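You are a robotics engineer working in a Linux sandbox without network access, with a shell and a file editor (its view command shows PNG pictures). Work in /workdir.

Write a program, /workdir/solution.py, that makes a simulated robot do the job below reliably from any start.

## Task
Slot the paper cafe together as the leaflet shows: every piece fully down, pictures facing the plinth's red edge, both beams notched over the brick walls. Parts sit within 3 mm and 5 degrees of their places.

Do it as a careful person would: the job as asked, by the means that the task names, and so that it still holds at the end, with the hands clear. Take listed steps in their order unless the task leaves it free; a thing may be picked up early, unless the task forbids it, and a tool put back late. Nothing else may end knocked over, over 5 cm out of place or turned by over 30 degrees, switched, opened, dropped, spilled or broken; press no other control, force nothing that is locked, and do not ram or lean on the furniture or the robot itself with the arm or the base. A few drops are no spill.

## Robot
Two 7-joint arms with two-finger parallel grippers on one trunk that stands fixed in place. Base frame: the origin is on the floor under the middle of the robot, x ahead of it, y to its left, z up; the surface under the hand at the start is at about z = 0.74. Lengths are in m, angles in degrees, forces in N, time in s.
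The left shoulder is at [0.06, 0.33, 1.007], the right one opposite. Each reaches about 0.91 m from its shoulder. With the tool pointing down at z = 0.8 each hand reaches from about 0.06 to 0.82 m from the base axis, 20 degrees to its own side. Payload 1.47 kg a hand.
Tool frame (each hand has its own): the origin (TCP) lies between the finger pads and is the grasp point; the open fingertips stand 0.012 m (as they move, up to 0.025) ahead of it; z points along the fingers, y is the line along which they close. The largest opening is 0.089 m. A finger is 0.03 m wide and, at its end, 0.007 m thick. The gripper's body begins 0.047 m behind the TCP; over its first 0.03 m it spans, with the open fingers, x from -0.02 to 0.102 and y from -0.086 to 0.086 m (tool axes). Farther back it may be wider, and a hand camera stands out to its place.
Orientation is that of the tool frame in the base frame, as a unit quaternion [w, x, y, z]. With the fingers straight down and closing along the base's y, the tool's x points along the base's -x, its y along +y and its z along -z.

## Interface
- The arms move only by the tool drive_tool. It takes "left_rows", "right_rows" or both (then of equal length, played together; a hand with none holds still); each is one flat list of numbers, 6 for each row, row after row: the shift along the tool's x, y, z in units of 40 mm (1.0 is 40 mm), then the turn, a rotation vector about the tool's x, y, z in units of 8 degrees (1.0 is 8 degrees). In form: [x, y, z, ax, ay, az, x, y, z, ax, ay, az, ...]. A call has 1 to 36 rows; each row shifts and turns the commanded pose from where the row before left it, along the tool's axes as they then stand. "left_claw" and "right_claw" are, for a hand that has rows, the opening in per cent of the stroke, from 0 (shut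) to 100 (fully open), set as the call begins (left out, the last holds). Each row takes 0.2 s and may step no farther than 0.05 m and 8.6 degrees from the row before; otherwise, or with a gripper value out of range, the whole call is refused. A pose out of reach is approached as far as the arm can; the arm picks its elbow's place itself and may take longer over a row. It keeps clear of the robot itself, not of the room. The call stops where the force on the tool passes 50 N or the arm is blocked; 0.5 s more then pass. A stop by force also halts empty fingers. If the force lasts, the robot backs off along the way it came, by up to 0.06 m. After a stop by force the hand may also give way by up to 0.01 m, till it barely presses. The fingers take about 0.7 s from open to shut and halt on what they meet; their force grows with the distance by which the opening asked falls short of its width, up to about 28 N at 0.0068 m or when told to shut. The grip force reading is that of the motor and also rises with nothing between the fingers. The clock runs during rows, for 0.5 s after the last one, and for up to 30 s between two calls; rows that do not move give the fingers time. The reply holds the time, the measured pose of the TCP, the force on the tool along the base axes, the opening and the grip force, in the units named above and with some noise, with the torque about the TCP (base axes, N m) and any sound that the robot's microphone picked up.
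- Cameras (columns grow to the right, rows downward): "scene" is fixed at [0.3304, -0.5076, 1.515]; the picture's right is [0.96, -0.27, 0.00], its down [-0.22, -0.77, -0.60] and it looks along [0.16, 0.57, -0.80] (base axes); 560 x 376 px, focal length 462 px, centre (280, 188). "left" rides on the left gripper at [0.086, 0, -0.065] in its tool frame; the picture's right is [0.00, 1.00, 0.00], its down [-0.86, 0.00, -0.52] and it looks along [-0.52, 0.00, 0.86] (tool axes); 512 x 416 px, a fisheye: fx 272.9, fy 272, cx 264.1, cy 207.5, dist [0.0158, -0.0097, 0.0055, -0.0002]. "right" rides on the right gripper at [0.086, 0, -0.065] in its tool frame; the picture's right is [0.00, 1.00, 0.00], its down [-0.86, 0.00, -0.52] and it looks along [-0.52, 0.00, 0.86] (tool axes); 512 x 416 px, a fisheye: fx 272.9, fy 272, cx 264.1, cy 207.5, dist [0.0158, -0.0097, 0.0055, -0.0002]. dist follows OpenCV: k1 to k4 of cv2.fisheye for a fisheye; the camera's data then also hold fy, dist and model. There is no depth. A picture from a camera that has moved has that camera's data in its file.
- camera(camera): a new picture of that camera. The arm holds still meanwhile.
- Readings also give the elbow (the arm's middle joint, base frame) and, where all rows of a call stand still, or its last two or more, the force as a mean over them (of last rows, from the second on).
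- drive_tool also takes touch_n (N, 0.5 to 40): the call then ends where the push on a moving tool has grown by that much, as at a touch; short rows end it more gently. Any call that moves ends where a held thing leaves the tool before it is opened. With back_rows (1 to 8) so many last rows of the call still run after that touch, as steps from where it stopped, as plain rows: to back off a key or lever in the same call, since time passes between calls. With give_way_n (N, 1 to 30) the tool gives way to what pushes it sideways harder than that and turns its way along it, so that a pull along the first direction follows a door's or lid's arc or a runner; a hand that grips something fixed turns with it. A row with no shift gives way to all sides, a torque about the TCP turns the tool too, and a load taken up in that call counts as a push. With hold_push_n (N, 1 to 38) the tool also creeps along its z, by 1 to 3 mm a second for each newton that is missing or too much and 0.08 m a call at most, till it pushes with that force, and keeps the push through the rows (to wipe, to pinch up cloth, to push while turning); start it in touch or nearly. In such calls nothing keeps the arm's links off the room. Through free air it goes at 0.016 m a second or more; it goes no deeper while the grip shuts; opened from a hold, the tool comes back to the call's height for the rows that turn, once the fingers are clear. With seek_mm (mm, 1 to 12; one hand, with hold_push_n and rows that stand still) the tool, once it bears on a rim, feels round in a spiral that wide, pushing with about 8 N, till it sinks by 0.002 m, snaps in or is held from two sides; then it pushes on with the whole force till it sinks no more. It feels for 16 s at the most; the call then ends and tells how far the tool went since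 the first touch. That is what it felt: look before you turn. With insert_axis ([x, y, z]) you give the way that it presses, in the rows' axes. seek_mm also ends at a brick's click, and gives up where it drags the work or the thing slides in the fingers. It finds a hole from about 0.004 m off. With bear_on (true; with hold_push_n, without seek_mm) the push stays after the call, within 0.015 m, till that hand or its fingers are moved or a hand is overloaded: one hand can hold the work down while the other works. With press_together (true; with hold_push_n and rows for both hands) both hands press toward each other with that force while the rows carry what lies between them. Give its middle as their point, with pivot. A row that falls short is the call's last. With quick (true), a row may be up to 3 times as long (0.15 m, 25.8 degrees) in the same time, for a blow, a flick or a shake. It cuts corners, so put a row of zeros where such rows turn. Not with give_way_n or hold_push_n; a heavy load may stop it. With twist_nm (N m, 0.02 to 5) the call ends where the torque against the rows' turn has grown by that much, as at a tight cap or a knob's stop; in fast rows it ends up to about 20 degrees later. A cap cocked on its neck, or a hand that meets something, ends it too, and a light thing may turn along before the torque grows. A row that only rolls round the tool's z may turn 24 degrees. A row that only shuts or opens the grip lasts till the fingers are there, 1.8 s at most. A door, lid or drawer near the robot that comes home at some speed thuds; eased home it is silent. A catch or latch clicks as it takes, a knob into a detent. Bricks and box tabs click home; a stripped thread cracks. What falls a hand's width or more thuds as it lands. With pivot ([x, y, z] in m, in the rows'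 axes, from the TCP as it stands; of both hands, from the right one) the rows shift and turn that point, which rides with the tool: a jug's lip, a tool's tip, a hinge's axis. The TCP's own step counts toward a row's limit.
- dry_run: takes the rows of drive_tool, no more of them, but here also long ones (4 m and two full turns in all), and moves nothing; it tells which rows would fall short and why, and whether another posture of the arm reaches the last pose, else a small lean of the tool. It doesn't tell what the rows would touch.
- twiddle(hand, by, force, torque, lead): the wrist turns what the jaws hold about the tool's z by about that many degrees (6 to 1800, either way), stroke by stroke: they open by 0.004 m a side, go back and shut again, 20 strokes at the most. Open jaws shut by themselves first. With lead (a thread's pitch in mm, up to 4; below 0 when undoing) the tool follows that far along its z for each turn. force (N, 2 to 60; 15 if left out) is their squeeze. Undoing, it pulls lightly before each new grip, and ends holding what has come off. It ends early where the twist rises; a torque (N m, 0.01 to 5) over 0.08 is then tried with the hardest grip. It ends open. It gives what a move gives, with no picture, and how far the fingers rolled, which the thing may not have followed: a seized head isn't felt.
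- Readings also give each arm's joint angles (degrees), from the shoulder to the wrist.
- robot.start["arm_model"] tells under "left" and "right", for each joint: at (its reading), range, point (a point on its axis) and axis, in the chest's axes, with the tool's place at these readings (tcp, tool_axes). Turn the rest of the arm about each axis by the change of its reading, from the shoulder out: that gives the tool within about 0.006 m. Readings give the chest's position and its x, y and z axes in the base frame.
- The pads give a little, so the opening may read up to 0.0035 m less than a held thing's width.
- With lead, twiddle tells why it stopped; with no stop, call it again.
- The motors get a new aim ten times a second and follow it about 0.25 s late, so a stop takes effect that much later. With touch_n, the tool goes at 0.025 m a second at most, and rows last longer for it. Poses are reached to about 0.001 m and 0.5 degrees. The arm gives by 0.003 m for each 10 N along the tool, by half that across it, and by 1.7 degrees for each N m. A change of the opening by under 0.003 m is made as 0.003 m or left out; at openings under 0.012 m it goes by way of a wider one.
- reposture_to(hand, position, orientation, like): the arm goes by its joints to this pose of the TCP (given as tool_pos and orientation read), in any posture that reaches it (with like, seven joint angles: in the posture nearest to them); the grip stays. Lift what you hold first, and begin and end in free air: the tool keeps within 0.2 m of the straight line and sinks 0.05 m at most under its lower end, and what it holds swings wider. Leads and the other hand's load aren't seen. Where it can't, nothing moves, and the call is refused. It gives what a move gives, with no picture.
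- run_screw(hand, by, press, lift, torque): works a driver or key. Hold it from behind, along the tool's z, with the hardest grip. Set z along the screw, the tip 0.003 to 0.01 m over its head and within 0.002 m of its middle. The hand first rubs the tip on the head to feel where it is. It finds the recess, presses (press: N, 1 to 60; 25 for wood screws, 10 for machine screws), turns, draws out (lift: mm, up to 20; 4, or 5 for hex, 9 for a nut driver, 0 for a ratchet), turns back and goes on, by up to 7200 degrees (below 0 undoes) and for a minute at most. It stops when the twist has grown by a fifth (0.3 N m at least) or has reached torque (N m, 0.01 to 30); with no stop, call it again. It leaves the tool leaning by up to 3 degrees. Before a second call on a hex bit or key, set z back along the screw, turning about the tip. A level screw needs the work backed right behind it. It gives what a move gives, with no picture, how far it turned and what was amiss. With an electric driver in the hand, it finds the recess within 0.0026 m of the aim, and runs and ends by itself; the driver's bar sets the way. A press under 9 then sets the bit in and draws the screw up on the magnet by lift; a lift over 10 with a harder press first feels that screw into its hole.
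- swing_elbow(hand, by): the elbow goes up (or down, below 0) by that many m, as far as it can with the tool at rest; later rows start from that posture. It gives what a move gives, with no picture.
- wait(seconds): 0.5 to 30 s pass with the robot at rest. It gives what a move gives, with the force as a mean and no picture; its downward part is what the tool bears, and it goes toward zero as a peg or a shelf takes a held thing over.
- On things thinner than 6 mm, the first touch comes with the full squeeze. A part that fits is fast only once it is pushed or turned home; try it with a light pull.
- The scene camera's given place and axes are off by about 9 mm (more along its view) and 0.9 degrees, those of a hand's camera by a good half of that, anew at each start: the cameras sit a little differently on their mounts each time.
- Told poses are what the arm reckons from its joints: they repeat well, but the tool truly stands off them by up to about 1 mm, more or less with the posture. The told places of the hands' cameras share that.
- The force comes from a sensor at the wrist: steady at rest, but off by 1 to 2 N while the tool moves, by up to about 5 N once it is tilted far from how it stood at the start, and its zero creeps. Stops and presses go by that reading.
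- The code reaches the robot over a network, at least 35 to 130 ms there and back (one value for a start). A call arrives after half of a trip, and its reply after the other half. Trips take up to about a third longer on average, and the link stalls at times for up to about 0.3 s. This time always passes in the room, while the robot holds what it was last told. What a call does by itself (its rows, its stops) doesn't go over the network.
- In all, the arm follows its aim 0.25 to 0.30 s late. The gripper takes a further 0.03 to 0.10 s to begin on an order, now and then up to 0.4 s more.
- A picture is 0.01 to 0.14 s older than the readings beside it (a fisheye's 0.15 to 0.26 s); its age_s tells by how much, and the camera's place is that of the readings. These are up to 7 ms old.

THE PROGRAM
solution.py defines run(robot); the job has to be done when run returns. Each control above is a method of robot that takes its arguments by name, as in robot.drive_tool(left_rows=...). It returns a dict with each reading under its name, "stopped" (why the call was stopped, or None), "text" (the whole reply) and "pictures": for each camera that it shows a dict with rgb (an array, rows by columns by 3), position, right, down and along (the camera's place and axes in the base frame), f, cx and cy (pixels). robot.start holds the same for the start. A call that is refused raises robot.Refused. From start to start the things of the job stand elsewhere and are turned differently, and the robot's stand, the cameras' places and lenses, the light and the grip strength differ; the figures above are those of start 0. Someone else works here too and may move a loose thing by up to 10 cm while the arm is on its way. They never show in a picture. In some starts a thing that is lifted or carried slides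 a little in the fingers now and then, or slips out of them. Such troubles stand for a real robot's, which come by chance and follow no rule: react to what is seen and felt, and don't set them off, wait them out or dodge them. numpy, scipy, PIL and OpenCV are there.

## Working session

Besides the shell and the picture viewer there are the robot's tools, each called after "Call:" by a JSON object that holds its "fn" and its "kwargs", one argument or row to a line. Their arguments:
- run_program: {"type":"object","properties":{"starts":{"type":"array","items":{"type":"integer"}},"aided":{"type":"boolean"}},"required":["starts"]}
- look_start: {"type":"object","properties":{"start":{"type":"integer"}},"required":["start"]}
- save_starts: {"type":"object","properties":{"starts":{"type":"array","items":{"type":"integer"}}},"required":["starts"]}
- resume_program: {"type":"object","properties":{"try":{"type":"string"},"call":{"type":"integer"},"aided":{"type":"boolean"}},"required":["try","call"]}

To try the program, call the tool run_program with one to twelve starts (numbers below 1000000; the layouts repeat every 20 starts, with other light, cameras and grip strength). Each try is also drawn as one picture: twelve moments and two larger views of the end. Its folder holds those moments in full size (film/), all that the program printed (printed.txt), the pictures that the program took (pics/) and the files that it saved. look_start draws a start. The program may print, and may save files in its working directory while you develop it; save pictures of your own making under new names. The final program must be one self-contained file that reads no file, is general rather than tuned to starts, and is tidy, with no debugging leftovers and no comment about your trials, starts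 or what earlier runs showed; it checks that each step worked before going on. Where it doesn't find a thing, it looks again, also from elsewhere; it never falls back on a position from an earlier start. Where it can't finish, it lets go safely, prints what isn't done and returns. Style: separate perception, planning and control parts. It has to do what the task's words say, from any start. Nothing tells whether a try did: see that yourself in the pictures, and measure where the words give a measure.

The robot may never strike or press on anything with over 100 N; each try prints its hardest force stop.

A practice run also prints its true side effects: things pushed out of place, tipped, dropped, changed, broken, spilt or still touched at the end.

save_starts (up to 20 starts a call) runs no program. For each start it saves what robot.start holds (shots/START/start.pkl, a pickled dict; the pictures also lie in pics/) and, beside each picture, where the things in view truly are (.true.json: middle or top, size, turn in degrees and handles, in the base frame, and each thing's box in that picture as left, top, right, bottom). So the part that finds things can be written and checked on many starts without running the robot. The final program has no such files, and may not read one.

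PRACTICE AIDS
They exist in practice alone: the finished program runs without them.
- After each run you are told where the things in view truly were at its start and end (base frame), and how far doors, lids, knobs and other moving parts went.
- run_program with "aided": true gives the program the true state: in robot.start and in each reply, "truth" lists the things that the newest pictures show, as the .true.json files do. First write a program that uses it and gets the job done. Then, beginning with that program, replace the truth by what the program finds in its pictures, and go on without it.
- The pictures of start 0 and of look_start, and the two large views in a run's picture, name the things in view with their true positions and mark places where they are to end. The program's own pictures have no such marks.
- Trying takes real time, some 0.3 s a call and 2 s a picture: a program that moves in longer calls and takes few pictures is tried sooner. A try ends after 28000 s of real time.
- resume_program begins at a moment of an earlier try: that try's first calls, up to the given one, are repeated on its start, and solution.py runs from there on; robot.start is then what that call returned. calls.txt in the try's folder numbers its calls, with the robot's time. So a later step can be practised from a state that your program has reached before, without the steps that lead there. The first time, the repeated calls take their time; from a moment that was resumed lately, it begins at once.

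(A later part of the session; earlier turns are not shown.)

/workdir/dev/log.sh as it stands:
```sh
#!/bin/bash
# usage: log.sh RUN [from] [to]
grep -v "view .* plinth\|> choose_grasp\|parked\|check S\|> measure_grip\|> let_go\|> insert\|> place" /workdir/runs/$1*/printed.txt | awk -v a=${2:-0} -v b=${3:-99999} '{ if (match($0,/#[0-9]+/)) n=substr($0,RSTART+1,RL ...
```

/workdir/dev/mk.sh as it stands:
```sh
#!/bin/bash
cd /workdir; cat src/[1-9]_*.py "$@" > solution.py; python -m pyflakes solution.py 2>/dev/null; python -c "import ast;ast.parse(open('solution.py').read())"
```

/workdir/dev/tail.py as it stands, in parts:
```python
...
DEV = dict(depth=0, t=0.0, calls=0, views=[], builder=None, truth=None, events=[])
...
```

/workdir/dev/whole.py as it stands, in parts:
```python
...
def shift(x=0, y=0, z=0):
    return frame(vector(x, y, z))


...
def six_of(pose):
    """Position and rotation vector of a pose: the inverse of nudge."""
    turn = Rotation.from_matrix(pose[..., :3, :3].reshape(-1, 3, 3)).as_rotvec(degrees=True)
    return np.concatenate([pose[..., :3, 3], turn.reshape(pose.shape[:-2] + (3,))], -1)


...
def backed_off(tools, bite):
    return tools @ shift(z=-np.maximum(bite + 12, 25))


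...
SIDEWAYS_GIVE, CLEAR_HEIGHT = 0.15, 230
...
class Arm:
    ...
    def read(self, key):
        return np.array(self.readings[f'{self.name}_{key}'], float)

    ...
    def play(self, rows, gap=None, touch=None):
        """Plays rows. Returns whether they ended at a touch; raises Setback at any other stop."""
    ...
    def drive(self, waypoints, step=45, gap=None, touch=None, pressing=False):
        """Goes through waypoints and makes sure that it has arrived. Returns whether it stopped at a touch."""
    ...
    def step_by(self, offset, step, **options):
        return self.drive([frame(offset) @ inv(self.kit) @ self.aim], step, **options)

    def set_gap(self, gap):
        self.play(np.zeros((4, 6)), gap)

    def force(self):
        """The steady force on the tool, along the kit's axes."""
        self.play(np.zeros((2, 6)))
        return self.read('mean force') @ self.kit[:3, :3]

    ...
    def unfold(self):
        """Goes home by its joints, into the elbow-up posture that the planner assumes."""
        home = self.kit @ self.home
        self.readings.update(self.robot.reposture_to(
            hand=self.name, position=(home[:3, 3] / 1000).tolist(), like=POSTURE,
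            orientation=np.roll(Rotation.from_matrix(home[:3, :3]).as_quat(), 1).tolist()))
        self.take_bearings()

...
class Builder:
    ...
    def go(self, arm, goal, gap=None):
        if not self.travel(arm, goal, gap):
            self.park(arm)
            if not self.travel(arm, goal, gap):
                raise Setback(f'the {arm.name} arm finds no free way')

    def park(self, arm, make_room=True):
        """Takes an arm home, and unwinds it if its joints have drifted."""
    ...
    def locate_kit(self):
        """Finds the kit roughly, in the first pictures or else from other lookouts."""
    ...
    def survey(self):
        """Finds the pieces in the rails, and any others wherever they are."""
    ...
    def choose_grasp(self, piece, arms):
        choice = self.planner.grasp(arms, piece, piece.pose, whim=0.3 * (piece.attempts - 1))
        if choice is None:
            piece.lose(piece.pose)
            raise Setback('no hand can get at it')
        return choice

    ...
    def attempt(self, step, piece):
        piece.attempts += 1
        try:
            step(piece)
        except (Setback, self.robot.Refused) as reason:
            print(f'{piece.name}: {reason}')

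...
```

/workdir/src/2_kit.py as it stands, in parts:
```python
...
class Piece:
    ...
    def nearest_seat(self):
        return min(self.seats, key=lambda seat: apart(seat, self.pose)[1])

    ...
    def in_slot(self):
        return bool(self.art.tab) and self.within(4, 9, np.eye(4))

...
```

```bash
cd /workdir; dev/log.sh 015 0 345 | grep -v "near S\|grip \[" | head -150
```

```text
 0.0 #0 > unfold left
 2.5 #1 > unfold right
 4.6 #2 > locate_kit 
 4.6 #2 > survey 
 4.6 #2 > calibrate left
 27.4 #26 kit [569.2 -90.7 766.7 0. 0. -0. ] mount [ 83.6 -0.2 -70.3 -24.2 -24.9 87.5]
 33.3 #28 > unfold left
 34.9 #29 > calibrate right
 55.4 #53 kit [569.5 -89.8 767.1 0. 0. 0. ] mount [ 91.3 -0. -63.7 -24.6 -24.3 87.9]
 85.3 #64 > unfold right
 95.2 #72 in_rails S([127. -0.1 -16. 69.5 -69.5 -69.1] gain 0.42 like 0.90 cover 0.89)
 95.2 #72 in_rails S([120. 222.2 -16. 69.3 -69.3 -69.3] gain 0.34 like 0.83 cover 0.65)
 95.2 #72 in_rails S([ 120. -222.1 -16. 69.4 -69.4 -69.2] gain 0.32 like 0.80 cover 0.65)
 95.2 #72 in_rails S([-110. -221.6 -16. 69.5 -69.5 -69.1] gain 0.08 like 0.90 cover 0.21)
 95.2 #72 in_rails S([-110. 222.3 -16. 69.8 -69.8 -68.9] gain 0.05 like 0.80 cover 0.18)
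 95.2 #72 in_rails S([ 30. -264.9 -16. 69.3 -69.3 -69.3] gain 0.24 like 0.84 cover 0.53)
 95.2 #72 in_rails S([ 30. 255.6 -16. 68.7 -68.7 -69.6] gain 0.34 like 0.92 cover 0.65)
 95.2 #72 in_rails S([ 30. -175.2 -16. 69.4 -69.4 -69.2] gain 0.32 like 0.86 cover 0.76)
 95.2 #72 in_rails S([ 30. 160.2 -16. 69.3 -69.3 -69.3] gain 0.47 like 0.93 cover 0.78)
 95.2 #72 in_rails S([-45. 290.8 -16. 69. -69. -69.5] gain 0.14 like 0.85 cover 0.46)
 95.2 #72 in_rails S([ -45. -269.6 -16. 69.7 -69.7 -69. ] gain 0.14 like 0.87 cover 0.28)
 95.2 #72 in_rails S([-45. 222.6 -16. 69.2 -69.2 -69.3] gain 0.28 like 0.83 cover 0.65)
 95.2 #72 in_rails S([-45. 160.1 -16. 69.1 -69.1 -69.4] gain 0.28 like 0.80 cover 0.71)
 95.2 #72 in_rails S([ -45. -164.9 -16. 68.8 -68.8 -69.6] gain 0.13 like 0.84 cover 0.30)
 95.2 #72 = espresso machine centre [ 29.9 -175.2 20. ] yaw -90.0 tilt 0.1 TRUE [ 30. -175. 20.] yaw -90.0 tilt 0
 95.2 #72 = dresser centre [ 30. -264.9 23.5] yaw -90.0 tilt 0.1 TRUE [ 30. -265. 23.] yaw -90.0 tilt 0
 95.2 #72 = pot plant centre [ 30. 160.2 16.5] yaw -90.0 tilt 0.0 TRUE [ 30. 160. 16.] yaw -90.0 tilt 0
 95.2 #72 = counter centre [ 30.4 255.6 13.5] yaw -90.0 tilt 0.8 TRUE [ 30. 255. 14.] yaw -90.0 tilt 0
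 95.2 #72 = blue chair centre [-44.9 160.1 11. ] yaw -90.0 tilt 0.2 TRUE [-45. 160. 11.] yaw -90.0 tilt 0
 95.2 #72 = round table centre [-44.8 290.8 8.7] yaw -90.0 tilt 0.4 TRUE [-45. 290. 9.] yaw -90.0 tilt 0
 95.2 #72 = red chair centre [ -44.7 -164.9 11. ] yaw -90.0 tilt 0.6 TRUE [ -45. -165. 11.] yaw -90.0 tilt 0
 95.2 #72 = flower box centre [ -45.2 -269.6 4. ] yaw -90.0 tilt 0.6 TRUE [ -45. -270. 4.] yaw -90.0 tilt 0
 95.2 #72 = chalkboard centre [-45. 222.6 8.2] yaw -90.0 tilt 0.1 TRUE [-45. 222. 8.] yaw -90.0 tilt 0
 95.2 #72 = striped wall centre [126.7 -0.1 40. ] yaw -90.0 tilt 0.3 TRUE [127. 0. 40.] yaw -90.0 tilt 0
 95.2 #72 = left brick wall centre [120. 222.2 40. ] yaw -90.0 tilt 0.0 TRUE [120. 222. 40.] yaw -90.0 tilt 0 | [ 120. -222. 40.] yaw -90.0 tilt 0
 95.2 #72 = right brick wall centre [ 119.9 -222.1 40. ] yaw -90.0 tilt 0.1 TRUE [120. 222. 40.] yaw -90.0 tilt 0 | [ 120. -222. 40.] yaw -90.0 tilt 0
 95.2 #72 = bunting beam centre [-110.2 222.3 -2.5] yaw -90.0 tilt 0.7 TRUE [-110. 222. -3.] yaw -90.0 tilt 0
 95.2 #72 = awning beam centre [-110.1 -221.6 3. ] yaw -90.0 tilt 0.3 TRUE [-110. -222. 3.] yaw -90.0 tilt 0
 95.2 #72 > fetch espresso machine
 95.2 #72 < choose_grasp (right, G([-0. 58.6 0. 90. 0. -0. ] gap 18 w 3 bite 37 pitch 0)) cpu 0.5
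 113.7 #78 = espresso machine centre [ 30.4 -175. 19.9] yaw -90.0 tilt 0.6 TRUE [ 30. -175. 20.] yaw -90.0 tilt 0
 113.7 #78 < choose_grasp (right, G([-0. 58.6 0. 90. 0. -0. ] gap 18 w 3 bite 37 pitch 0)) cpu 0.1
 120.5 #81 . right stop: - F [-0.8 0.3 -0.4] gap 17.5 
 123.2 #83 . right stop: - F [-1.9 0.3 0.1] gap 2.7 
 133.1 #90 = espresso machine centre [35.1 35.3 68.2] yaw -90.0 tilt 0.4 TRUE [35. 35. 68.] yaw -90.0 tilt 0
 139.5 #92 . right stop: touch@20 F [0. 0. 0.4] gap 3.1 [ 0.2 0.7 -0.1 -0. -0.1 0.4] 
 139.5 #92 < insert True cpu 0.0
 147.2 #99 = espresso machine centre [38.3 35.8 23.7] yaw -90.0 tilt 3.7 TRUE [36. 36. 25.] yaw -90.0 tilt 0
 153.5 #102 = espresso machine centre [36. 36. 24.5] yaw -90.0 tilt 0.1 TRUE [36. 36. 25.] yaw -90.0 tilt 0
 153.5 #102 > fetch dresser
 153.5 #102 < choose_grasp (right, G([-0. 65.6 0. 90. 0. -0. ] gap 18 w 3 bite 37 pitch 0)) cpu 0.6
 158.8 #104 > unfold left
 163.8 #108 = dresser centre [ 30. -264.9 23.5] yaw -90.0 tilt 0.5 TRUE [ 30. -265. 23.] yaw -90.0 tilt 0
 163.8 #108 < choose_grasp (right, G([-0. 65.6 0. 90. 0. -0. ] gap 18 w 3 bite 37 pitch 0)) cpu 0.1
 169.6 #111 . right stop: - F [-0.2 0.2 0. ] gap 17.9 
 171.3 #112 . right stop: - F [-0.3 0.3 0. ] gap 2.7 
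 181.5 #119 = dresser centre [ 35.6 -34.2 72.4] yaw -90.0 tilt 0.4 TRUE [ 36. -34. 73.] yaw -90.0 tilt 0
 187.9 #121 . right stop: touch@20 F [-0.1 0.4 -0.1] gap 2.7 [-0.3 0.3 -0.1 0. -0. -0.3] 
 187.9 #121 < insert True cpu 0.0
 195.8 #128 = dresser centre [ 37.4 -33.7 27.8] yaw -90.0 tilt 2.1 TRUE [ 37. -33. 28.] yaw -90.0 tilt 0
 195.8 #128 > fetch pot plant
 195.8 #128 < choose_grasp (right, G([ 4.4 58.8 0. 89.8 -7.9 -7.9] gap 18 w 3 bite 29 pitch 0)) cpu 0.4
 209.8 #134 = pot plant centre [ 30.3 160.2 16.4] yaw -90.0 tilt 1.3 TRUE [ 30. 160. 16.] yaw -90.0 tilt 0
 209.8 #134 < choose_grasp (right, G([ 4.4 58.8 0. -10.7 -122. 122. ] gap 18 w 3 bite 29 pitch 0)) cpu 0.1
 217.2 #137 . right stop: - F [-0.4 0.2 -0.2] gap 17.9 
 220.0 #139 . right stop: - F [-2.3 0.5 -0.2] gap 2.7 
pot plant: the left arm fell short of its goal
 231.7 #149 = pot plant centre [ 9. -52.7 64.3] yaw -90.3 tilt 0.0 TRUE [ 9. -52. 65.] yaw -90.0 tilt 0
 239.0 #151 . right stop: touch@20 F [-0.4 0.3 0.2] gap 2.7 [0.4 0.2 0.3 0. 0.2 0. ] 
 239.0 #151 < insert True cpu 0.0
 244.9 #156 = pot plant centre [ 9.1 -52.4 20.8] yaw -90.0 tilt 0.2 TRUE [ 9. -52. 21.] yaw -90.0 tilt 0
 244.9 #156 > fetch counter
 244.9 #156 < choose_grasp (left, G([ -5.7 59.1 0. -10.7 122. -122. ] gap 18 w 3 bite 25 pitch 0)) cpu 0.7
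 251.6 #158 > unfold right
 265.6 #163 = counter centre [ 31.2 255.4 13.4] yaw -90.0 tilt 0.6 TRUE [ 30. 255. 14.] yaw -90.0 tilt 0
 265.6 #163 < choose_grasp (left, G([ -5.7 59.1 0. -10.7 122. -122. ] gap 18 w 3 bite 25 pitch 0)) cpu 0.2
 271.7 #166 . left stop: - F [0.3 0.1 0.5] gap 17.5 
 274.5 #168 . left stop: - F [-1.5 0. 0.7] gap 2.7 
 285.9 #176 = counter centre [ 7.8 20.8 62.5] yaw -90.0 tilt 1.0 TRUE [ 8. 20. 63.] yaw -90.0 tilt 0
 292.3 #178 . left stop: touch@20 F [0.1 0. 1.2] gap 2.7 [-0.4 1. -0.2 -0.1 -0. -0.1] 
 292.3 #178 < insert True cpu 0.0
 297.8 #183 = counter centre [12.1 19. 17. ] yaw -90.0 tilt 6.2 TRUE [10. 20. 18.] yaw -90.0 tilt 2
 307.8 #188 = counter centre [10.1 19.2 18.5] yaw -90.0 tilt 2.0 TRUE [10. 20. 18.] yaw -90.0 tilt 2
 307.8 #188 > fetch blue chair
 307.8 #188 < choose_grasp (left, G([ -4.7 51.3 0. -10.7 122. -122. ] gap 18 w 3 bite 25 pitch 0)) cpu 0.3
 314.3 #193 = blue chair centre [-44.7 160. 11. ] yaw -90.0 tilt 0.2 TRUE [-45. 160. 11.] yaw -90.0 tilt 0
 314.3 #193 < choose_grasp (left, G([ -4.7 51.3 0. -10.7 122. -122. ] gap 18 w 3 bite 25 pitch 0)) cpu 0.1
 319.6 #196 . left stop: - F [0.4 0.3 0.5] gap 17.9 
 321.3 #197 . left stop: - F [0.4 0.2 0.7] gap 2.7 
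 330.3 #204 = blue chair centre [-18.7 -37.4 57.9] yaw -89.8 tilt 0.8 TRUE [-19. -37. 57.] yaw -90.0 tilt 1
 336.6 #206 . left stop: touch@20 F [0.1 0.3 1.2] gap 2.7 [ 0.3 1.4 -0.2 -0.1 0.2 -0.2] 
 336.6 #206 < insert True cpu 0.0
 344.7 #213 = blue chair centre [-18.4 -37. 15.5] yaw -90.0 tilt 1.2 TRUE [-19. -37. 16.] yaw -90.0 tilt 0
 344.7 #213 > fetch round table
 344.7 #213 < choose_grasp (left, G([ -0. 44.1 0. -0. -127.3 127.3] gap 18 w 3 bite 29 pitch 0)) cpu 0.4
 351.7 #218 = round table centre [-44.8 290.1 8.7] yaw -90.0 tilt 0.1 TRUE [-44. 290. 9.] yaw -90.0 tilt 0
 351.7 #218 < choose_grasp (left, G([ -0. 44.1 0. -0. -127.3 127.3] gap 18 w 3 bite 29 pitch 0)) cpu 0.1
 356.8 #221 . left stop: - F [0.1 0.2 0.1] gap 17.9 
 359.2 #222 . left stop: - F [-1.4 -1.6 2.5] gap 3.1 
 369.0 #229 = round table centre [-19.6 -1.1 56.3] yaw -90.0 tilt 1.2 TRUE [-19. 0. 56.] yaw -90.0 tilt 0
 375.3 #231 . left stop: touch@20 F [0.1 0. 0.7] gap 3.1 [ 0.3 0.8 -0.1 -0.1 0. 0.2] 
 375.3 #231 < insert True cpu 0.0
 380.9 #236 = round table centre [-19.1 -2.2 13.7] yaw -90.0 tilt 0.2 TRUE [-19. -2. 13.] yaw -90.0 tilt 0
 380.9 #236 > fetch red chair
 380.9 #236 < choose_grasp (right, G([ -0. 48.6 0. -0. -127.3 127.3] gap 18 w 3 bite 29 pitch 0)) cpu 0.3
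 392.5 #241 = red chair centre [ -44.4 -164.1 11. ] yaw -90.0 tilt 0.5 TRUE [ -45. -165. 11.] yaw -90.0 tilt 0
 392.5 #241 < choose_grasp (right, G([ -0. 48.6 0. -0. -127.3 127.3] gap 18 w 3 bite 29 pitch 0)) cpu 0.1
 399.2 #244 . right stop: - F [-0.7 0.7 -0.3] gap 17.5 
 400.9 #245 . right stop: - F [-2.6 0.4 -0.3] gap 2.7 
 413.0 #253 = red chair centre [-19.2 32.3 59.9] yaw -90.1 tilt 1.6 TRUE [-20. 32. 60.] yaw -90.0 tilt 0
 419.3 #255 . right stop: touch@20 F [-0.4 0.7 -0.1] gap 2.7 [-0.1 1.1 -0.5 0. -0.1 0.2] 
 419.3 #255 < insert True cpu 0.0
 427.9 #262 = red chair centre [-19.1 33.4 16.3] yaw -90.0 tilt 0.3 TRUE [-19. 33. 16.] yaw -90.0 tilt 0
 427.9 #262 > fetch flower box
 427.9 #262 < choose_grasp (right, G([ 0. 42.6 -0. -0. -127.3 127.3] gap 18 w 3 bite 21 pitch 0)) cpu 0.3
 431.9 #264 > unfold left
 436.9 #268 = flower box centre [ -45.5 -269.2 4. ] yaw -90.0 tilt 0.3 TRUE [ -46. -270. 4.] yaw -90.0 tilt 0
 436.9 #268 < choose_grasp (right, G([ 0. 42.6 -0. -0. -127.3 127.3] gap 18 w 3 bite 21 pitch 0)) cpu 0.1
 442.9 #271 . right stop: - F [-0.5 0.9 -0.4] gap 17.9 
 444.7 #272 . right stop: - F [-0.4 0.8 -0.3] gap 2.7 
flower box: it cannot be made out in the hand
 467.0 #290 = flower box centre [-52.4 49.9 52.2] yaw -90.2 tilt 0.4 TRUE [-53. 50. 53.] yaw -90.0 tilt 0
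 473.5 #292 . right stop: touch@20 F [-0.4 0.6 0.2] gap 2.7 [-0.6 -0.2 0.4 -0.3 -0.2 -0.1] 
 473.5 #292 < insert True cpu 0.0
 482.3 #299 = flower box centre [-52.2 50. 8.4] yaw -90.0 tilt 0.5 TRUE [-52. 50. 9.] yaw -90.0 tilt 0
 482.3 #299 > fetch chalkboard
 482.3 #299 < choose_grasp (left, G([-3.5 44.4 0. 89.8 7.9 7.9] gap 18 w 3 bite 29 pitch 0)) cpu 0.4
 490.9 #304 = chalkboard centre [-44.7 222.3 8.2] yaw -90.0 tilt 0.6 TRUE [-46. 222. 8.] yaw -90.0 tilt 0
 490.9 #304 < choose_grasp (left, G([-3.5 44.4 0. 89.8 7.9 7.9] gap 18 w 3 bite 29 pitch 0)) cpu 0.1
 497.5 #307 . left stop: - F [0.2 0. 0.9] gap 17.5 
 500.5 #309 . left stop: - F [-1.7 0.1 0.9] gap 3.1 
 513.0 #317 = chalkboard centre [-53. -54.3 55.6] yaw -89.9 tilt 1.8 TRUE [-54. -54. 57.] yaw -90.0 tilt 0
 519.5 #319 . left stop: touch@20 F [-0.4 0.2 1.3] gap 3.1 [ 0.1 -0. 0.1 -0.2 0. -0.1] 
 519.5 #319 < insert True cpu 0.0
 525.0 #324 = chalkboard centre [-51.3 -54.1 12.3] yaw -90.0 tilt 1.6 TRUE [-53. -54. 13.] yaw -90.0 tilt 0
 525.0 #324 > fetch striped wall
 525.0 #324 < choose_grasp (right, G([ 7.7 101.3 0. -10.7 -122. 122. ] gap 18 w 3 bite 37 pitch 0)) cpu 1.8
 536.4 #329 = striped wall centre [126.2 -0.3 40. ] yaw -90.0 tilt 0.7 TRUE [126. 0. 40.] yaw -90.0 tilt 0
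 536.4 #329 < choose_grasp (right, G([ 7.7 101.3 0. 89.8 -7.9 -7.9] gap 18 w 3 bite 37 pitch 0)) cpu 0.1
 546.5 #332 . right stop: - F [-0.2 0.8 -0.3] gap 17.5 
 549.4 #334 . right stop: - F [ 0.7 0.8 -0.5] gap 2.7 
 559.0 #342 = striped wall centre [63.3 1.3 87.1] yaw -89.8 tilt 0.2 TRUE [63. 1. 87.] yaw -90.0 tilt 0
 565.1 #344 . right stop: touch@19 F [-0.4 0.8 -0.2] gap 2.7 [-0.1 0.2 0.1 0.1 -0.2 -0.1] 
 565.1 #344 < insert True cpu 0.0
```

```bash
cd /workdir; dev/log.sh 015 345 690 | grep -v "grip \[\|choose_grasp\|insert True" | cut -c1-150 | head -130
```

```text
 573.4 #351 near S([ 64. -1.3 -9.4 70.7 -72.3 -66.7] gain 0.08 like 0.53 cover 0.28)
 573.4 #351 = striped wall centre [60.8 -0.1 46.5] yaw -90.0 tilt 3.5 TRUE [61. 0. 44.] yaw -90.0 tilt 3
 578.9 #354 near S([ 64. -2.2 -8.4 70.4 -72.6 -66.3] gain 0.11 like 0.49 cover 0.35)
 578.9 #354 = striped wall centre [60.7 -0.4 47.5] yaw -90.0 tilt 3.8 TRUE [61. 0. 44.] yaw -90.0 tilt 3
 582.5 #357 near S([ 64.1 0.1 -10.2 71.4 -71.8 -67.5] gain 0.23 like 0.61 cover 0.61)
 582.5 #357 = striped wall centre [61. 0.4 45.7] yaw -90.1 tilt 3.2 TRUE [61. 0. 44.] yaw -90.0 tilt 3
 582.5 #357 > straighten striped wall
 593.7 #363 . right stop: - F [-0.3 0.7 -0.4] gap 17.9 
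 596.6 #365 . right stop: - F [-0.4 0.5 -0.3] gap 2.7 
 598.6 #366 . right stop: touch@5 F [-0.4 0.7 -0.3] gap 2.7 [ 0. 2.2 -0.2 -0.1 0.2 0.2] 
 607.7 #373 near S([ 63.9 0.1 -12.1 67.6 -67.3 -70.7] gain 0.20 like 0.80 cover 0.45)
 607.7 #373 = striped wall centre [66.5 -0.1 43.8] yaw -90.0 tilt 2.6 TRUE [66. 0. 44.] yaw -90.0 tilt 3
 610.9 #376 near S([ 64. 0.1 -12.1 67.5 -67.3 -70.6] gain 0.35 like 0.81 cover 0.80)
 610.9 #376 = striped wall centre [66.5 -0.1 43.9] yaw -90.0 tilt 2.6 TRUE [66. 0. 44.] yaw -90.0 tilt 3
 610.9 #376 > straighten striped wall
 619.8 #382 . right stop: - F [-0.3 0.7 -0.6] gap 17.9 
 622.6 #384 . right stop: - F [-0.4 0.7 -0.5] gap 2.7 
 624.3 #385 . right stop: - F [-1.8 0.7 4. ] gap 2.7 [-0.8 -0.1 -0.4 -0.1 0. -0.6] 
 633.9 #392 near S([ 63.9 -0.2 -12.5 67.4 -67.1 -70.8] gain 0.16 like 0.83 cover 0.36)
 633.9 #392 = striped wall centre [66.7 -0.5 43.5] yaw -90.0 tilt 2.9 TRUE [66. -1. 44.] yaw -90.0 tilt 3
 637.8 #395 near S([ 64. -0.3 -12.1 67.5 -67.4 -70.5] gain 0.30 like 0.84 cover 0.66)
 637.8 #395 = striped wall centre [66.4 -0.3 43.9] yaw -90.0 tilt 2.5 TRUE [66. -1. 44.] yaw -90.0 tilt 3
 637.8 #395 > straighten striped wall
 642.1 #397 > unfold left
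 651.8 #402 . right stop: - F [-0.3 0.5 -0.7] gap 17.9 
 654.7 #404 . right stop: - F [ 0.4 0.6 -0.5] gap 2.7 
 656.6 #405 . right stop: - F [-0.7 -0.2 2.6] gap 2.7 [ 0.2 -0.7 0. -0.2 -0.2 0.1] 
 666.0 #412 near S([ 64. 1.1 -12.1 69.5 -68.9 -69.8] gain 0.09 like 0.69 cover 0.26)
 666.0 #412 = striped wall centre [64.2 0.6 43.9] yaw -90.0 tilt 0.6 TRUE [64. 0. 44.] yaw -90.0 tilt 0
 671.8 #415 near S([ 64. 1.1 -12.1 69.5 -68.8 -69.8] gain 0.09 like 0.66 cover 0.28)
 671.8 #415 = striped wall centre [64.3 0.6 43.9] yaw -90.0 tilt 0.6 TRUE [64. 0. 44.] yaw -90.0 tilt 0
 671.8 #415 > fetch left brick wall
 683.3 #420 near S([119.9 222.3 -16. 69.2 -69.2 -69.4] gain 0.23 like 0.79 cover 0.47)
 683.3 #420 = left brick wall centre [120.1 222.3 40. ] yaw -90.0 tilt 0.2 TRUE [120. 222. 40.] yaw -90.0 tilt 0 | [ 119. -222. 40.] yaw -90.0 tilt 0
 691.2 #423 . left stop: - F [-0.3 0. 0.8] gap 17.9 
 692.9 #424 . left stop: - F [-0.6 0.1 0.5] gap 2.7 
 699.2 #427 . left stop: stopped in row 19 (left hand): the held thing left the tool; the comma F [0.3 0.5 1.3] gap 0.0 [ -0.2 43.8 -92.9 0.1 0.1 -0.2
left brick wall: it slipped out of the fingers
 699.2 #427 > search left brick wall
 719.4 #440 anywhere S([ 3.3 227.1 -3.7 -0.4 -0.2 169.9] gain 0.73 like 0.86 cover 1.61)
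 736.8 #446 anywhere S([ 3.1 227.6 -3.5 179.1 -15.7 0.1] gain 2.06 like 0.86 cover 4.19)
 736.8 #446 = left brick wall centre [ -6.7 172.5 -3.3] yaw -10.0 tilt 89.8 TRUE [ -6. 172. -4.] yaw -10.0 tilt 90 | [ 119. -222. 40.] yaw -90.0 tilt 
 736.8 #446 > fetch left brick wall
left brick wall: no hand can get at it
 736.8 #446 > search left brick wall
 736.8 #446 > rise left
 753.8 #447 > unfold left
 787.9 #461 anywhere S([ 3.1 227.3 -4. 0.2 0. 169.8] gain 0.83 like 0.87 cover 1.81)
 807.4 #467 anywhere S([ 2.8 227.7 -3.6 0.1 0.4 170. ] gain 2.17 like 0.86 cover 4.43)
 807.4 #467 = left brick wall centre [ -6.9 172.5 -3.4] yaw 170.0 tilt 89.7 TRUE [ -6. 172. -4.] yaw -10.0 tilt 90 | [ 119. -222. 40.] yaw -90.0 tilt 
 807.4 #467 > fetch left brick wall
left brick wall: no hand can get at it
 807.4 #467 > search left brick wall
 807.4 #467 > rise left
 823.7 #468 > unfold left
 851.1 #481 anywhere S([ 3. 227.5 -3.6 -179.2 15.5 0. ] gain 0.72 like 0.87 cover 1.63)
 868.5 #487 anywhere S([ 3. 227.5 -3.2 0.1 -0.1 170. ] gain 2.03 like 0.86 cover 4.27)
 868.5 #487 = left brick wall centre [ -6.7 172.3 -3.3] yaw 170.0 tilt 90.1 TRUE [ -6. 172. -4.] yaw -10.0 tilt 90 | [ 119. -222. 40.] yaw -90.0 tilt 
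 868.5 #487 > fetch left brick wall
 889.1 #490 . left stop: - F [0.5 0.4 3.2] gap 21.5 
 895.5 #492 . left stop: - F [ 0.7 -0.4 1.8] gap 0.0 
left brick wall: the fingers missed it
 899.8 #494 > search left brick wall
 899.8 #494 > rise left
 906.0 #495 > unfold left
 930.9 #509 anywhere S([ 2.2 222.7 -3.4 0. -0.2 170.2] gain 0.73 like 0.87 cover 1.55)
 949.5 #515 anywhere S([ 2. 223.2 -3.1 -0. -0.1 170.3] gain 1.99 like 0.87 cover 3.95)
 949.5 #515 = left brick wall centre [ -7.5 168. -3.2] yaw 170.3 tilt 90.0 TRUE [ -7. 167. -4.] yaw -10.0 tilt 90 | [ 119. -222. 40.] yaw -90.0 tilt 0
 949.5 #515 > fetch left brick wall
 969.6 #518 . left stop: - F [ 0.9 -0.3 1.9] gap 25.7 
 976.0 #520 . left stop: - F [ 0.4 -0.2 1.9] gap 0.0 
left brick wall: the fingers missed it
 980.5 #522 > search left brick wall
 980.5 #522 > rise left
 986.4 #523 > unfold left
1011.8 #537 anywhere S([ 1.7 220.3 -3.4 -0.2 -0.1 170.3] gain 0.76 like 0.87 cover 1.60)
1027.6 #543 anywhere S([ 1.6 220.5 -3. -0.3 -0.2 170.4] gain 2.12 like 0.87 cover 4.16)
1027.6 #543 = left brick wall centre [ -7.7 165.3 -3.1] yaw 170.4 tilt 90.2 TRUE [ -7. 165. -4.] yaw -10.0 tilt 90 | [ 119. -222. 40.] yaw -90.0 tilt 
1027.6 #543 > fetch left brick wall
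1046.7 #546 . left stop: - F [ 0.8 -0.1 1.7] gap 25.7 
1053.1 #548 . left stop: - F [0.5 0. 1.5] gap 0.0 
left brick wall: the fingers missed it
1057.6 #550 > search left brick wall
1057.6 #550 > rise left
1063.5 #551 > unfold left
1088.9 #565 anywhere S([ 1. 217.6 -3.8 -0.4 -0.1 170.4] gain 0.77 like 0.86 cover 1.69)
1105.8 #571 anywhere S([ 0.9 218.3 -2.6 0.3 -0.5 170.6] gain 1.98 like 0.84 cover 4.07)
1105.8 #571 = left brick wall centre [ -8.3 163.1 -2.9] yaw 170.6 tilt 90.3 TRUE [ -8. 162. -4.] yaw -10.0 tilt 90 | [ 119. -222. 40.] yaw -90.0 tilt 
1105.8 #571 > fetch left brick wall
1129.2 #574 . left stop: - F [ 0.7 -0.7 2.1] gap 21.5 
1135.7 #576 . left stop: - F [ 1.1 -0.3 2. ] gap 0.0 
left brick wall: the fingers missed it
1139.7 #578 > search left brick wall
1139.7 #578 > rise left
1146.3 #579 > unfold left
1175.0 #593 anywhere S([ -0.5 213.7 -3.2 0.1 -0.1 171.1] gain 0.87 like 0.87 cover 1.71)
1190.2 #599 anywhere S([ -0.8 213.7 -3.2 -0.2 -0.4 171.3] gain 2.14 like 0.87 cover 4.21)
1190.2 #599 = left brick wall centre [ -9.2 158.4 -3.5] yaw 171.3 tilt 90.3 TRUE [ -9. 158. -4.] yaw -9.0 tilt 90 | [ 119. -222. 40.] yaw -90.0 tilt 0
1190.2 #599 > fetch left brick wall
1208.3 #602 . left stop: - F [ 0.3 -0.4 3. ] gap 21.1 
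1214.6 #604 . left stop: - F [ 0.5 -0.6 1.9] gap 0.0 
left brick wall: the fingers missed it
1218.5 #606 > fetch right brick wall
1229.3 #611 near S([ 120. -221.6 -16. 69.3 -69.3 -69.3] gain 0.25 like 0.82 cover 0.49)
1229.3 #611 = right brick wall centre [ 120. -221.6 40. ] yaw -90.0 tilt 0.0 TRUE [-11. 155. -4.] yaw -6.0 tilt 90 | [ 119. -222. 40.] yaw -90.0 tilt 
1236.5 #614 . right stop: - F [-0.2 0. -0.3] gap 17.9 
1238.3 #615 . right stop: - F [-0.2 -0.1 -0.1] gap 2.7 
1250.1 #623 near S([ -0.2 -80.2 27.5 0.8 -127.2 -127.2] gain 0.26 like 0.78 cover 0.51)
1250.1 #623 = right brick wall centre [ -0.5 -80.2 83.5] yaw -179.6 tilt 0.3 TRUE [-11. 155. -4.] yaw -6.0 tilt 90 | [ -1. -81. 83.] yaw -180.0 tilt 0
1256.3 #625 . right stop: touch@19 F [-0.6 0.2 0.3] gap 2.7 [ 0. 0.5 -0.3 0.2 -0.3 0.2] 
1262.2 #630 near S([ 0.4 -80. -15. -0. -124.7 -129.7] gain 0.13 like 0.69 cover 0.40)
1262.2 #630 = right brick wall centre [ 0.4 -82.2 40.9] yaw 180.0 tilt 2.3 TRUE [-11. 155. -4.] yaw -6.0 tilt 90 | [ 0. -80. 44.] yaw 180.0 tilt 0
1271.1 #633 near S([ 0.4 -80.1 -12. -0.3 127.1 127.3] gain 0.20 like 0.71 cover 0.61)
1271.1 #633 = right brick wall centre [ 0.2 -80.2 44. ] yaw 180.0 tilt 0.3 TRUE [-11. 155. -4.] yaw -6.0 tilt 90 | [ 0. -80. 44.] yaw 180.0 tilt 0
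1271.1 #633 > inspect 
1276.6 #635 > unfold right
1289.0 #645 near S([ 36. 35.3 -11.1 69.4 -69.8 -68.9] gain 0.13 like 0.83 cover 0.47)
1289.0 #645 = espresso machine centre [35.7 35.4 24.9] yaw -90.0 tilt 0.6 TRUE [36. 35. 25.] yaw -90.0 tilt 0
1289.0 #645 near S([ 36. -34.3 -11. 67.3 -68.1 -69.8] gain 0.17 like 0.75 cover 0.63)
1289.0 #645 = dresser centre [ 37.4 -33.9 28.4] yaw -90.0 tilt 2.1 TRUE [ 37. -34. 28.] yaw -90.0 tilt 3
1289.0 #645 near S([ 9. -52.7 -11.7 69.6 -70.1 -68.6] gain 0.14 like 0.82 cover 0.54)
1289.0 #645 = pot plant centre [ 8.5 -52.5 20.8] yaw -90.0 tilt 0.9 TRUE [ 9. -53. 21.] yaw -90.0 tilt 0
1289.0 #645 near S([ 9.1 18.4 -9.7 70.1 -70.9 -68. ] gain 0.11 like 0.81 cover 0.54)
1289.0 #645 = counter centre [ 8.2 18.7 19.8] yaw -90.0 tilt 1.9 TRUE [ 9. 19. 18.] yaw -90.0 tilt 0
1289.0 #645 near S([-19. -37.3 -11. 69.5 -69.4 -69.2] gain 0.17 like 0.80 cover 0.61)
1289.0 #645 = blue chair centre [-19.1 -37.3 16. ] yaw -90.0 tilt 0.3 TRUE [-19. -37. 16.] yaw -90.0 tilt 0
1289.0 #645 near S([-19. -2.5 -10.8 69.2 -69.8 -68.7] gain 0.21 like 0.91 cover 0.65)
1289.0 #645 = round table centre [-19.2 -2.3 14. ] yaw -90.0 tilt 0.7 TRUE [-19. -2. 13.] yaw -90.0 tilt 0
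1289.0 #645 near S([-19. 33.2 -11.2 69. -69.1 -69.4] gain 0.19 like 0.85 cover 0.62)
1289.0 #645 = red chair centre [-18.8 33.3 15.8] yaw -90.0 tilt 0.3 TRUE [-19. 33. 16.] yaw -90.0 tilt 0
```

```bash
cd /workdir; ls runs; grep -n "def release\|def let_go\|def settle\|def relieve" -A26 dev/stat2.py | cut -c1-200 | head -70; grep -n "choose_grasp (left" runs/015*/printed.txt | tail -6 | cut -c1-160; grep -n "fell short" -B4 runs/015*/printed.txt | cut -c1-200
```

```text
002_start11
003_start0
004_start0
005_start0
006_start0
007_start12
008_start14
009_start10
010_start1
010_start12
010_start2
010_start3
011_start2
011_start23
011_start3
012_start14
012_start15
012_start9
013_start0
014_start0
015_start1
485: 949.5 #515    < choose_grasp (left, G([ 12.   -4.2  19.   -0.  168.   64.5] gap 26 w 3 bite 6 pitch 48)) cpu 3.0
506:1027.6 #543    < choose_grasp (left, G([  0.   -4.2  19.   -0.  168.   64.5] gap 26 w 3 bite 6 pitch 48)) cpu 3.0
527:1105.8 #571    < choose_grasp (left, G([  12.    -8.7   16.8 -128.    -0.    -0. ] gap 22 w 3 bite 6 pitch -38)) cpu 2.9
548:1190.2 #599    < choose_grasp (left, G([ 12.   -8.7  16.8  -0.  161.8  78.9] gap 22 w 3 bite 6 pitch 38)) cpu 1.8
625:1289.0 #645    < choose_grasp (left, G([ -50.1   51.3   -0.   -41.8  100.8 -100.8] gap 18 w 3 bite 9.0 pitch 0)) cpu 7.3
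630:1315.7 #649    < choose_grasp (left, G([ -50.1   51.3   -0.   -41.8  100.8 -100.8] gap 18 w 3 bite 9.0 pitch 0)) cpu 7.3
117- 221.8 #140  > place  right
118- 221.8 #140    parked left [   6.  -47.  -10.  143.   -8.   83. -151.]
119- 225.7 #142    > measure_grip  right
120- 225.7 #143      view right plinth [0.38, -0.22, -0.04, -0.03, 0.04, -0.12]
121:pot plant: the left arm fell short of its goal
--
623-1289.0 #645  > straighten  counter
624-1289.0 #645    > choose_grasp  counter
625-1289.0 #645    < choose_grasp (left, G([ -50.1   51.3   -0.   -41.8  100.8 -100.8] gap 18 w 3 bite 9.0 pitch 0)) cpu 7.3
626-1307.7 #647    parked right [  14.  -48.  -16.  143.  -12.   84. -145.]
627:counter: the left arm fell short of its goal
--
680-1426.8 #712    . right stop: - F [ 0.3  0.1 -0.5] gap 17.9  
681-1429.8 #714    . right stop: - F [ 0.2  0.3 -0.6] gap 2.7  
682-1431.4 #715    . right stop: - F [-0.6 -0.5  3.6] gap 2.7 [-0.2 -0.2 -0.7  0.1  0.1 -0.2] 
683-1431.4 #715    > let_go  right
684:striped wall: the left arm fell short of its goal
```

```bash
cd /workdir; sed -n '141,146p;718,722p' runs/015*/calls.txt | cut -c1-330; ls runs/015*/film | head -20
```

```text
141 222.0 s dry_run
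142 225.7 s drive_tool
143 225.8 s camera
144 226.8 s dry_run
145 230.5 s drive_tool
146 230.6 s dry_run
718 1435.7 s drive_tool
719 1437.2 s drive_tool
720 1437.8 s dry_run
721 1440.7 s drive_tool
722 1440.8 s dry_run
00_0s.png
01_33s.png
02_91s.png
03_141s.png
04_232s.png
05_330s.png
06_509s.png
07_699s.png
08_868s.png
09_1020s.png
10_1264s.png
11_1451s.png
```

```bash
cd /workdir; sed -n '109,208p' dev/stat2.py | cut -c1-220; grep -i "wall\|brick\|striped" runs/011_start2/printed.txt | head -24 | cut -c1-200
```

```text
KIT = {  # rail x, y, height, grip y, grip z, slot x, y, z, yaw
 'espresso': (30, -175, 72, 0, 48, 36, 36, -12, 0), 'dresser': (30, -265, 79, 0, 55, 36, -34, -12, 0),
 'counter': (30, 255, 59, 0, 36, 9, 20, -12, 0), 'plant': (30, 160, 65, 0, 38, 9, -52, -12, 0),
 'bluechair': (-45, 160, 54, 0, 24, -19, -37, -12, 0), 'table': (-45, 290, 50, 0, 26, -19, -2, -12, 0),
 'redchair': (-45, -165, 55, 0, 24, -19, 33, -12, 0), 'flowers': (-45, -270, 40, 0, 20, -52, 50, -12, 0),
 'chalkboard': (-45, 222, 49, 0, 26, -52, -54, -12, 0),
 'brickL': (120, 222, 112, 0, 85, 0, 80, -12, 90), 'brickR': (120, -222, 112, 0, 85, 0, -80, -12, 90), 'striped': (127, 0, 112, 0, 85, 64, 0, -12, 0),
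 'bunting': (-110, 222, 27, 0, 14, 40, 0, 80, 0), 'awning': (-110, -222, 38, 0, 16, -40, 0, 80, 0)}

def home(arm): return pose((0.33, arm.s * 0.30, 1.03), (0, 0, arm.s * 30)) @ DOWN

def calibrate(arm, P0):
    obs = []
    for x, y, z, yaw, tilt in [(-.07, .09, .13, 10, -20), (.01, .0, .15, 25, 0), (-.09, .01, .12, 85, 0), (.02, .02, .12, 95, 0), (-.02, .06, .10, 110, 22),
                               (-.03, -.02, .12, 135, -18), (-.03, .09, .13, 170, 0), (-.01, .0, .12, 200, 15)]:
        arm.drive([P0 @ pose((x, arm.s * y, z), (0, 0, arm.s * yaw)) @ pose(turn=(0, tilt, 0)) @ DOWN], claw=12, still=1)
        v = arm.look('cal'); T, P, U = pnp(v, inv(v.told) @ P0); obs.append((v, T, len(P)))
    X0 = inv(v.tool) @ v.told
    W = np.array([.25 * MM] * 3 + [.15, .15, .08])
    def f(x):
        X = X0 @ pose(x[:3], x[3:6]); Pl = P0 @ pose(x[6:9], (0, 0, x[9]))
        return np.concatenate([unpose(inv(Pl) @ v.tool @ X @ T) / W for v, T, n in obs])
    r = least_squares(f, np.zeros(10), x_scale='jac'); x = r.x
    arm.X = X0 @ pose(x[:3], x[3:6]); arm.plinth = P0 @ pose(x[6:9], (0, 0, x[9]))
    print(arm.name, 'mount', x[:3] * 1000, x[3:6], 'plinth', x[6:9] * 1000, round(x[9], 2), 'rms', np.sqrt(np.mean(r.fun.reshape(-1, 6) ** 2, 0)), [o[2] for o in obs])
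    arm.drive([P0 @ pose((-0.05, 0, .2), (0, 0, arm.s * 110)) @ DOWN, home(arm)])

def refind(arm, tag):
    v = arm.look(tag); C = v.tool @ arm.X
    P, U = corners(v, inv(C) @ arm.plinth, 3 * MM)
    r = least_squares(lambda d: (v.pixels(apply(inv(C) @ arm.plinth @ pose(d[:3], (0, 0, d[3])), P)) - U).ravel(), np.zeros(4), loss='soft_l1', f_scale=0.2, x_scale='jac')
    print('  refind', len(P), r.x[:3] * 1000, round(r.x[3], 2), round(np.sqrt(np.mean(r.fun ** 2)), 2))
    arm.plinth = arm.plinth @ pose(r.x[:3], (0, 0, r.x[3]))

def insert(arm, S, G, depth, name):
    """S: seated piece pose, G: tool in piece frame"""
    def where(): return (inv(S) @ arm.pose @ inv(G))[:3, 3] * 1000
    log = []
    for dx in (0, 0.5, -0.5, 1.0, -1.0, 0.25, -0.25, 1.5, -1.5, 0.75, -0.75):
        at = lambda z: S @ pose((dx * MM, 0, z * MM)) @ G
        arm.drive([at(depth + 2.5)], step=0.02)
        stop = arm.drive([at(depth - 4)], step=1.3 * MM, touch_n=4, contact=True)
        log.append(where())
        if not stop or where()[2] < depth - 2.5:
            stop = arm.drive([at(-2)], step=2 * MM, touch_n=5, contact=True)
            log.append(where())
            if where()[2] < 1.5: break
    if len(log) > 2: print(name, 'pokes', *log[:6], len(log), 'F', arm.read('force'), 'call', arm.rig.calls)


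NAMES = dict(espresso='espresso', dresser='dresser', counter='counter', plant='plant', bluechair='blue chair', table='table', redchair='red chair', flowers='flower', chalkboard='chalk', brickL='brick', brickR='brick', st

def run(robot):
    rig = Rig(robot)
    def thing(key, near=None):
        ts = [t for t in rig.last['truth'] if key in t['name']]
        return min(ts, key=lambda t: 0 if near is None else np.linalg.norm(np.array(t['centre']) - near)) if ts else None
    def plinth():
        t = thing('plinth'); return pose(np.array(t['centre']) + [0, 0, 0.008], (0, 0, t['yaw'] + 90))
    for arm in sorted(rig.arms, key=lambda a: a.read('joint angles')[6]):
        H = home(arm); x, y, z, w = Rotation.from_matrix(H[:3, :3]).as_quat()
        rig.last = robot.reposture_to(hand=arm.name, position=H[:3, 3].tolist(), orientation=[w, x, y, z], like=[20, -30, -10, 135, 0, 70, -130]); arm.resync(); rig.calls += 1
    for c in ('scene', 'left', 'right'): robot.camera(camera=c)
    rig.arms[0].drive([], still=1)
    P0 = plinth()
    top = lambda T, z: raised(T, P0[2, 3] + z - T[2, 3])
    for name in ('dresser', 'espresso', 'plant', 'counter', 'brickL', 'brickR', 'striped'):
        rx, ry, h, gy, gz, sx, sy, sz, syaw = KIT[name]; gz = max(14, h - 60)
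        arm, other = rig.arms if ry > 0 else rig.arms[::-1]
        G = pose((0, gy * MM, (gz + 25) * MM), (0, 0, arm.s * 90)) @ DOWN
        Rl = P0 @ pose((rx * MM, ry * MM, -0.016))
        if np.linalg.norm(other.pose[:3, 3] - home(other)[:3, 3]) > 0.01: other.drive([home(other)])
        arm.drive([top(Rl, 0.13) @ G], claw=12)
        for cycle in range(6):
            t = thing(NAMES[name], Rl[:3, 3])
            if t is None or t['tilt'] > 6: break
            Rl = pose(np.array(t['centre']) - [0, 0, h * MM / 2], (0, 0, t['yaw'] + 90))
            rig.tag = name + ' go'
            arm.drive([raised(Rl, h * MM - gz * MM + 0.01) @ G]); arm.drive([Rl @ G], step=0.02)
            rig.tag = name + ' shut'; arm.drive([], claw=0, still=3, contact=True)
            rig.tag = name + ' carry'; offs = []; lost = False
            over = top(P0 @ pose((0.03, 0, 0)), 0.12 if h > 100 else 0.085)
            for T, step in ((raised(Rl, 0.02), 0.01), (top(Rl, 0.085), 0.045), (over, 0.045), (top(Rl, 0.085), 0.045), (raised(Rl, 0.045), 0.045)):
                arm.drive([T @ G], step=step)
                t = thing(NAMES[name], arm.pose[:3, 3])
                off = apply(G @ inv(arm.pose), t['centre']) * 1000 - [0, 0, h / 2]; offs.append(round(off[2]))
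                if arm.read('finger_gap') < 0.002: lost = True; break
            print(name, 'overlap', h - gz, offs, 'y', round(off[1]), 'tilt', t['tilt'], 'LOST' if lost else '', 't', rig.last['t'])
            if lost: arm.drive([top(arm.aim, 0.2)], claw=12); continue
            G2 = pose((0, 0, -off[2] * MM)) @ G
            rig.tag = name + ' back'
            for dx in (0, 1, -1, 2, -2):
                arm.drive([Rl @ pose((dx * MM, 0, 0.014)) @ G2])
                arm.drive([Rl @ pose((dx * MM, 0, 0)) @ G2], step=0.003, touch_n=3, contact=True)
                if (inv(Rl) @ arm.pose @ inv(G2))[2, 3] < 0.004: break
            arm.drive([], claw=12, still=3, contact=True)
        arm.drive([raised(arm.aim, 0.07)]); arm.drive([top(arm.aim, 0.2)])
    for arm in rig.arms: arm.drive([home(arm)])
    pickle.dump(rig.log, open('log.pkl', 'wb'))
brickL overlap 60 [0, 0, 0, 0, -1] y 0 tilt 0  t 308.2
brickL overlap 60 [-1, -1, -1, -2, -1] y -1 tilt 0  t 326.8
brickL overlap 60 [0, 0, 0, 0, 0] y -1 tilt 0  t 346.7
brickL overlap 60 [0, 0, 0, -4, -4] y -1 tilt 0  t 364.4
brickL overlap 60 [1, 1, 0, 0, 0] y 1 tilt 0  t 380.4
brickL overlap 60 [0, 0, -1, 0, 0] y 0 tilt 0  t 406.3
brickR overlap 60 [-1, 0, -1, -4, -5] y 0 tilt 0  t 433.5
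brickR overlap 60 [-12, -12, -12, -11, -12] y 1 tilt 0  t 458.9
brickR overlap 60 [0, 0, 0, 0, 1] y 0 tilt 0  t 476.1
brickR overlap 60 [-15, -15, -14, -15, -15] y 1 tilt 0  t 500.6
brickR overlap 60 [-20, -19, -20, -20, -20] y 1 tilt 0  t 524.4
brickR overlap 60 [0, -1, 0, -1, -1] y -1 tilt 0  t 540.1
striped overlap 60 [1, 1, 0, 1, 0] y -2 tilt 0  t 558.4
striped overlap 60 [0, 0, -1, -1, 0] y 1 tilt 0  t 577.2
striped overlap 60 [0, -1, 0, -1, -1] y -1 tilt 0  t 593.9
striped overlap 60 [-1, 0, 0, -1, -1] y 1 tilt 0  t 617.1
striped overlap 60 [-1, 0, 0, 0, -1] y 1 tilt 0  t 633.3
striped overlap 60 [-1, -1, -1, 0, -1] y 0 tilt 0  t 659.0
```

```bash
cd /workdir; cat > dev/x_release.py <<'E'

def true_pose(b, piece, reply):
    ts = reply['truth']; pl = [t for t in ts if 'plinth' in t['name']]
    if pl: DEV['plinth'] = np.array(pl[0]['centre']) * 1000 + (0, 0, 8)
    key = piece.name.replace('left ', '').replace('right ', '')
    cs = [(np.array(t['centre']) * 1000 - DEV['plinth'] - (piece.seat @ piece.art.centre)[:3, 3], t['tilt']) for t in ts if key in t['name']]
    return min(cs, key=lambda c: norm(c[0])) if cs else (np.zeros(3), -1)
def build(self):
    for arm in sorted(self.arms, key=lambda arm: arm.read('joint angles')[6]): arm.unfold()
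    self.locate_kit(); self.survey()
    for piece in self.scene.pieces[9:12]:
        while not (piece.in_slot()) and piece.attempts < 4: self.attempt(self.advance, piece)
        if not piece.in_slot(): continue
        seat = piece.pose = piece.nearest_seat()
        arm, grasp = self.choose_grasp(piece, self.arms); self.park(arm.other)
        tool = seat @ grasp.tool; before = backed_off(tool, grasp.bite)
        self.go(arm, before, 26); free = arm.force()
        for n in range(12):
            variant = 'ABEF'[n % 4]
            off, tilt = true_pose(self, piece, arm.readings)
            arm.drive([tool], 20, gap=26); arm.set_gap(0)
            arm.drive([shift(z=3) @ tool], 5)
            arm.drive([shift(z=-5) @ tool], 2, touch=4.5, pressing=True)
            push = arm.force() - free
            side = np.clip(SIDEWAYS_GIVE * push[:2], -1, 1)
            arm.step_by((*side, -np.clip(2 - 0.3 * push[2], 0, 2) if variant in 'AE' else 0.3 * push[2]), 1, pressing=True)
            push2 = arm.force() - free; where = six_of(inv(tool) @ arm.pose)
            if variant in 'EF':
                arm.play(np.zeros((7, 6)), 6); g = arm.gap
            else: g = 0
            arm.set_gap(12); a = true_pose(self, piece, arm.readings)
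            arm.drive([before], 15); b = true_pose(self, piece, arm.readings)
            print('EXP', piece.name, arm.name, variant, 'push', push, push2, 'at', where, f'gap {g:.1f}', 'open', a, 'risen', b)
        self.park(arm)
Builder.build = build
E
dev/mk.sh dev/tail.py dev/x_release.py
```

```text
(no output)
```

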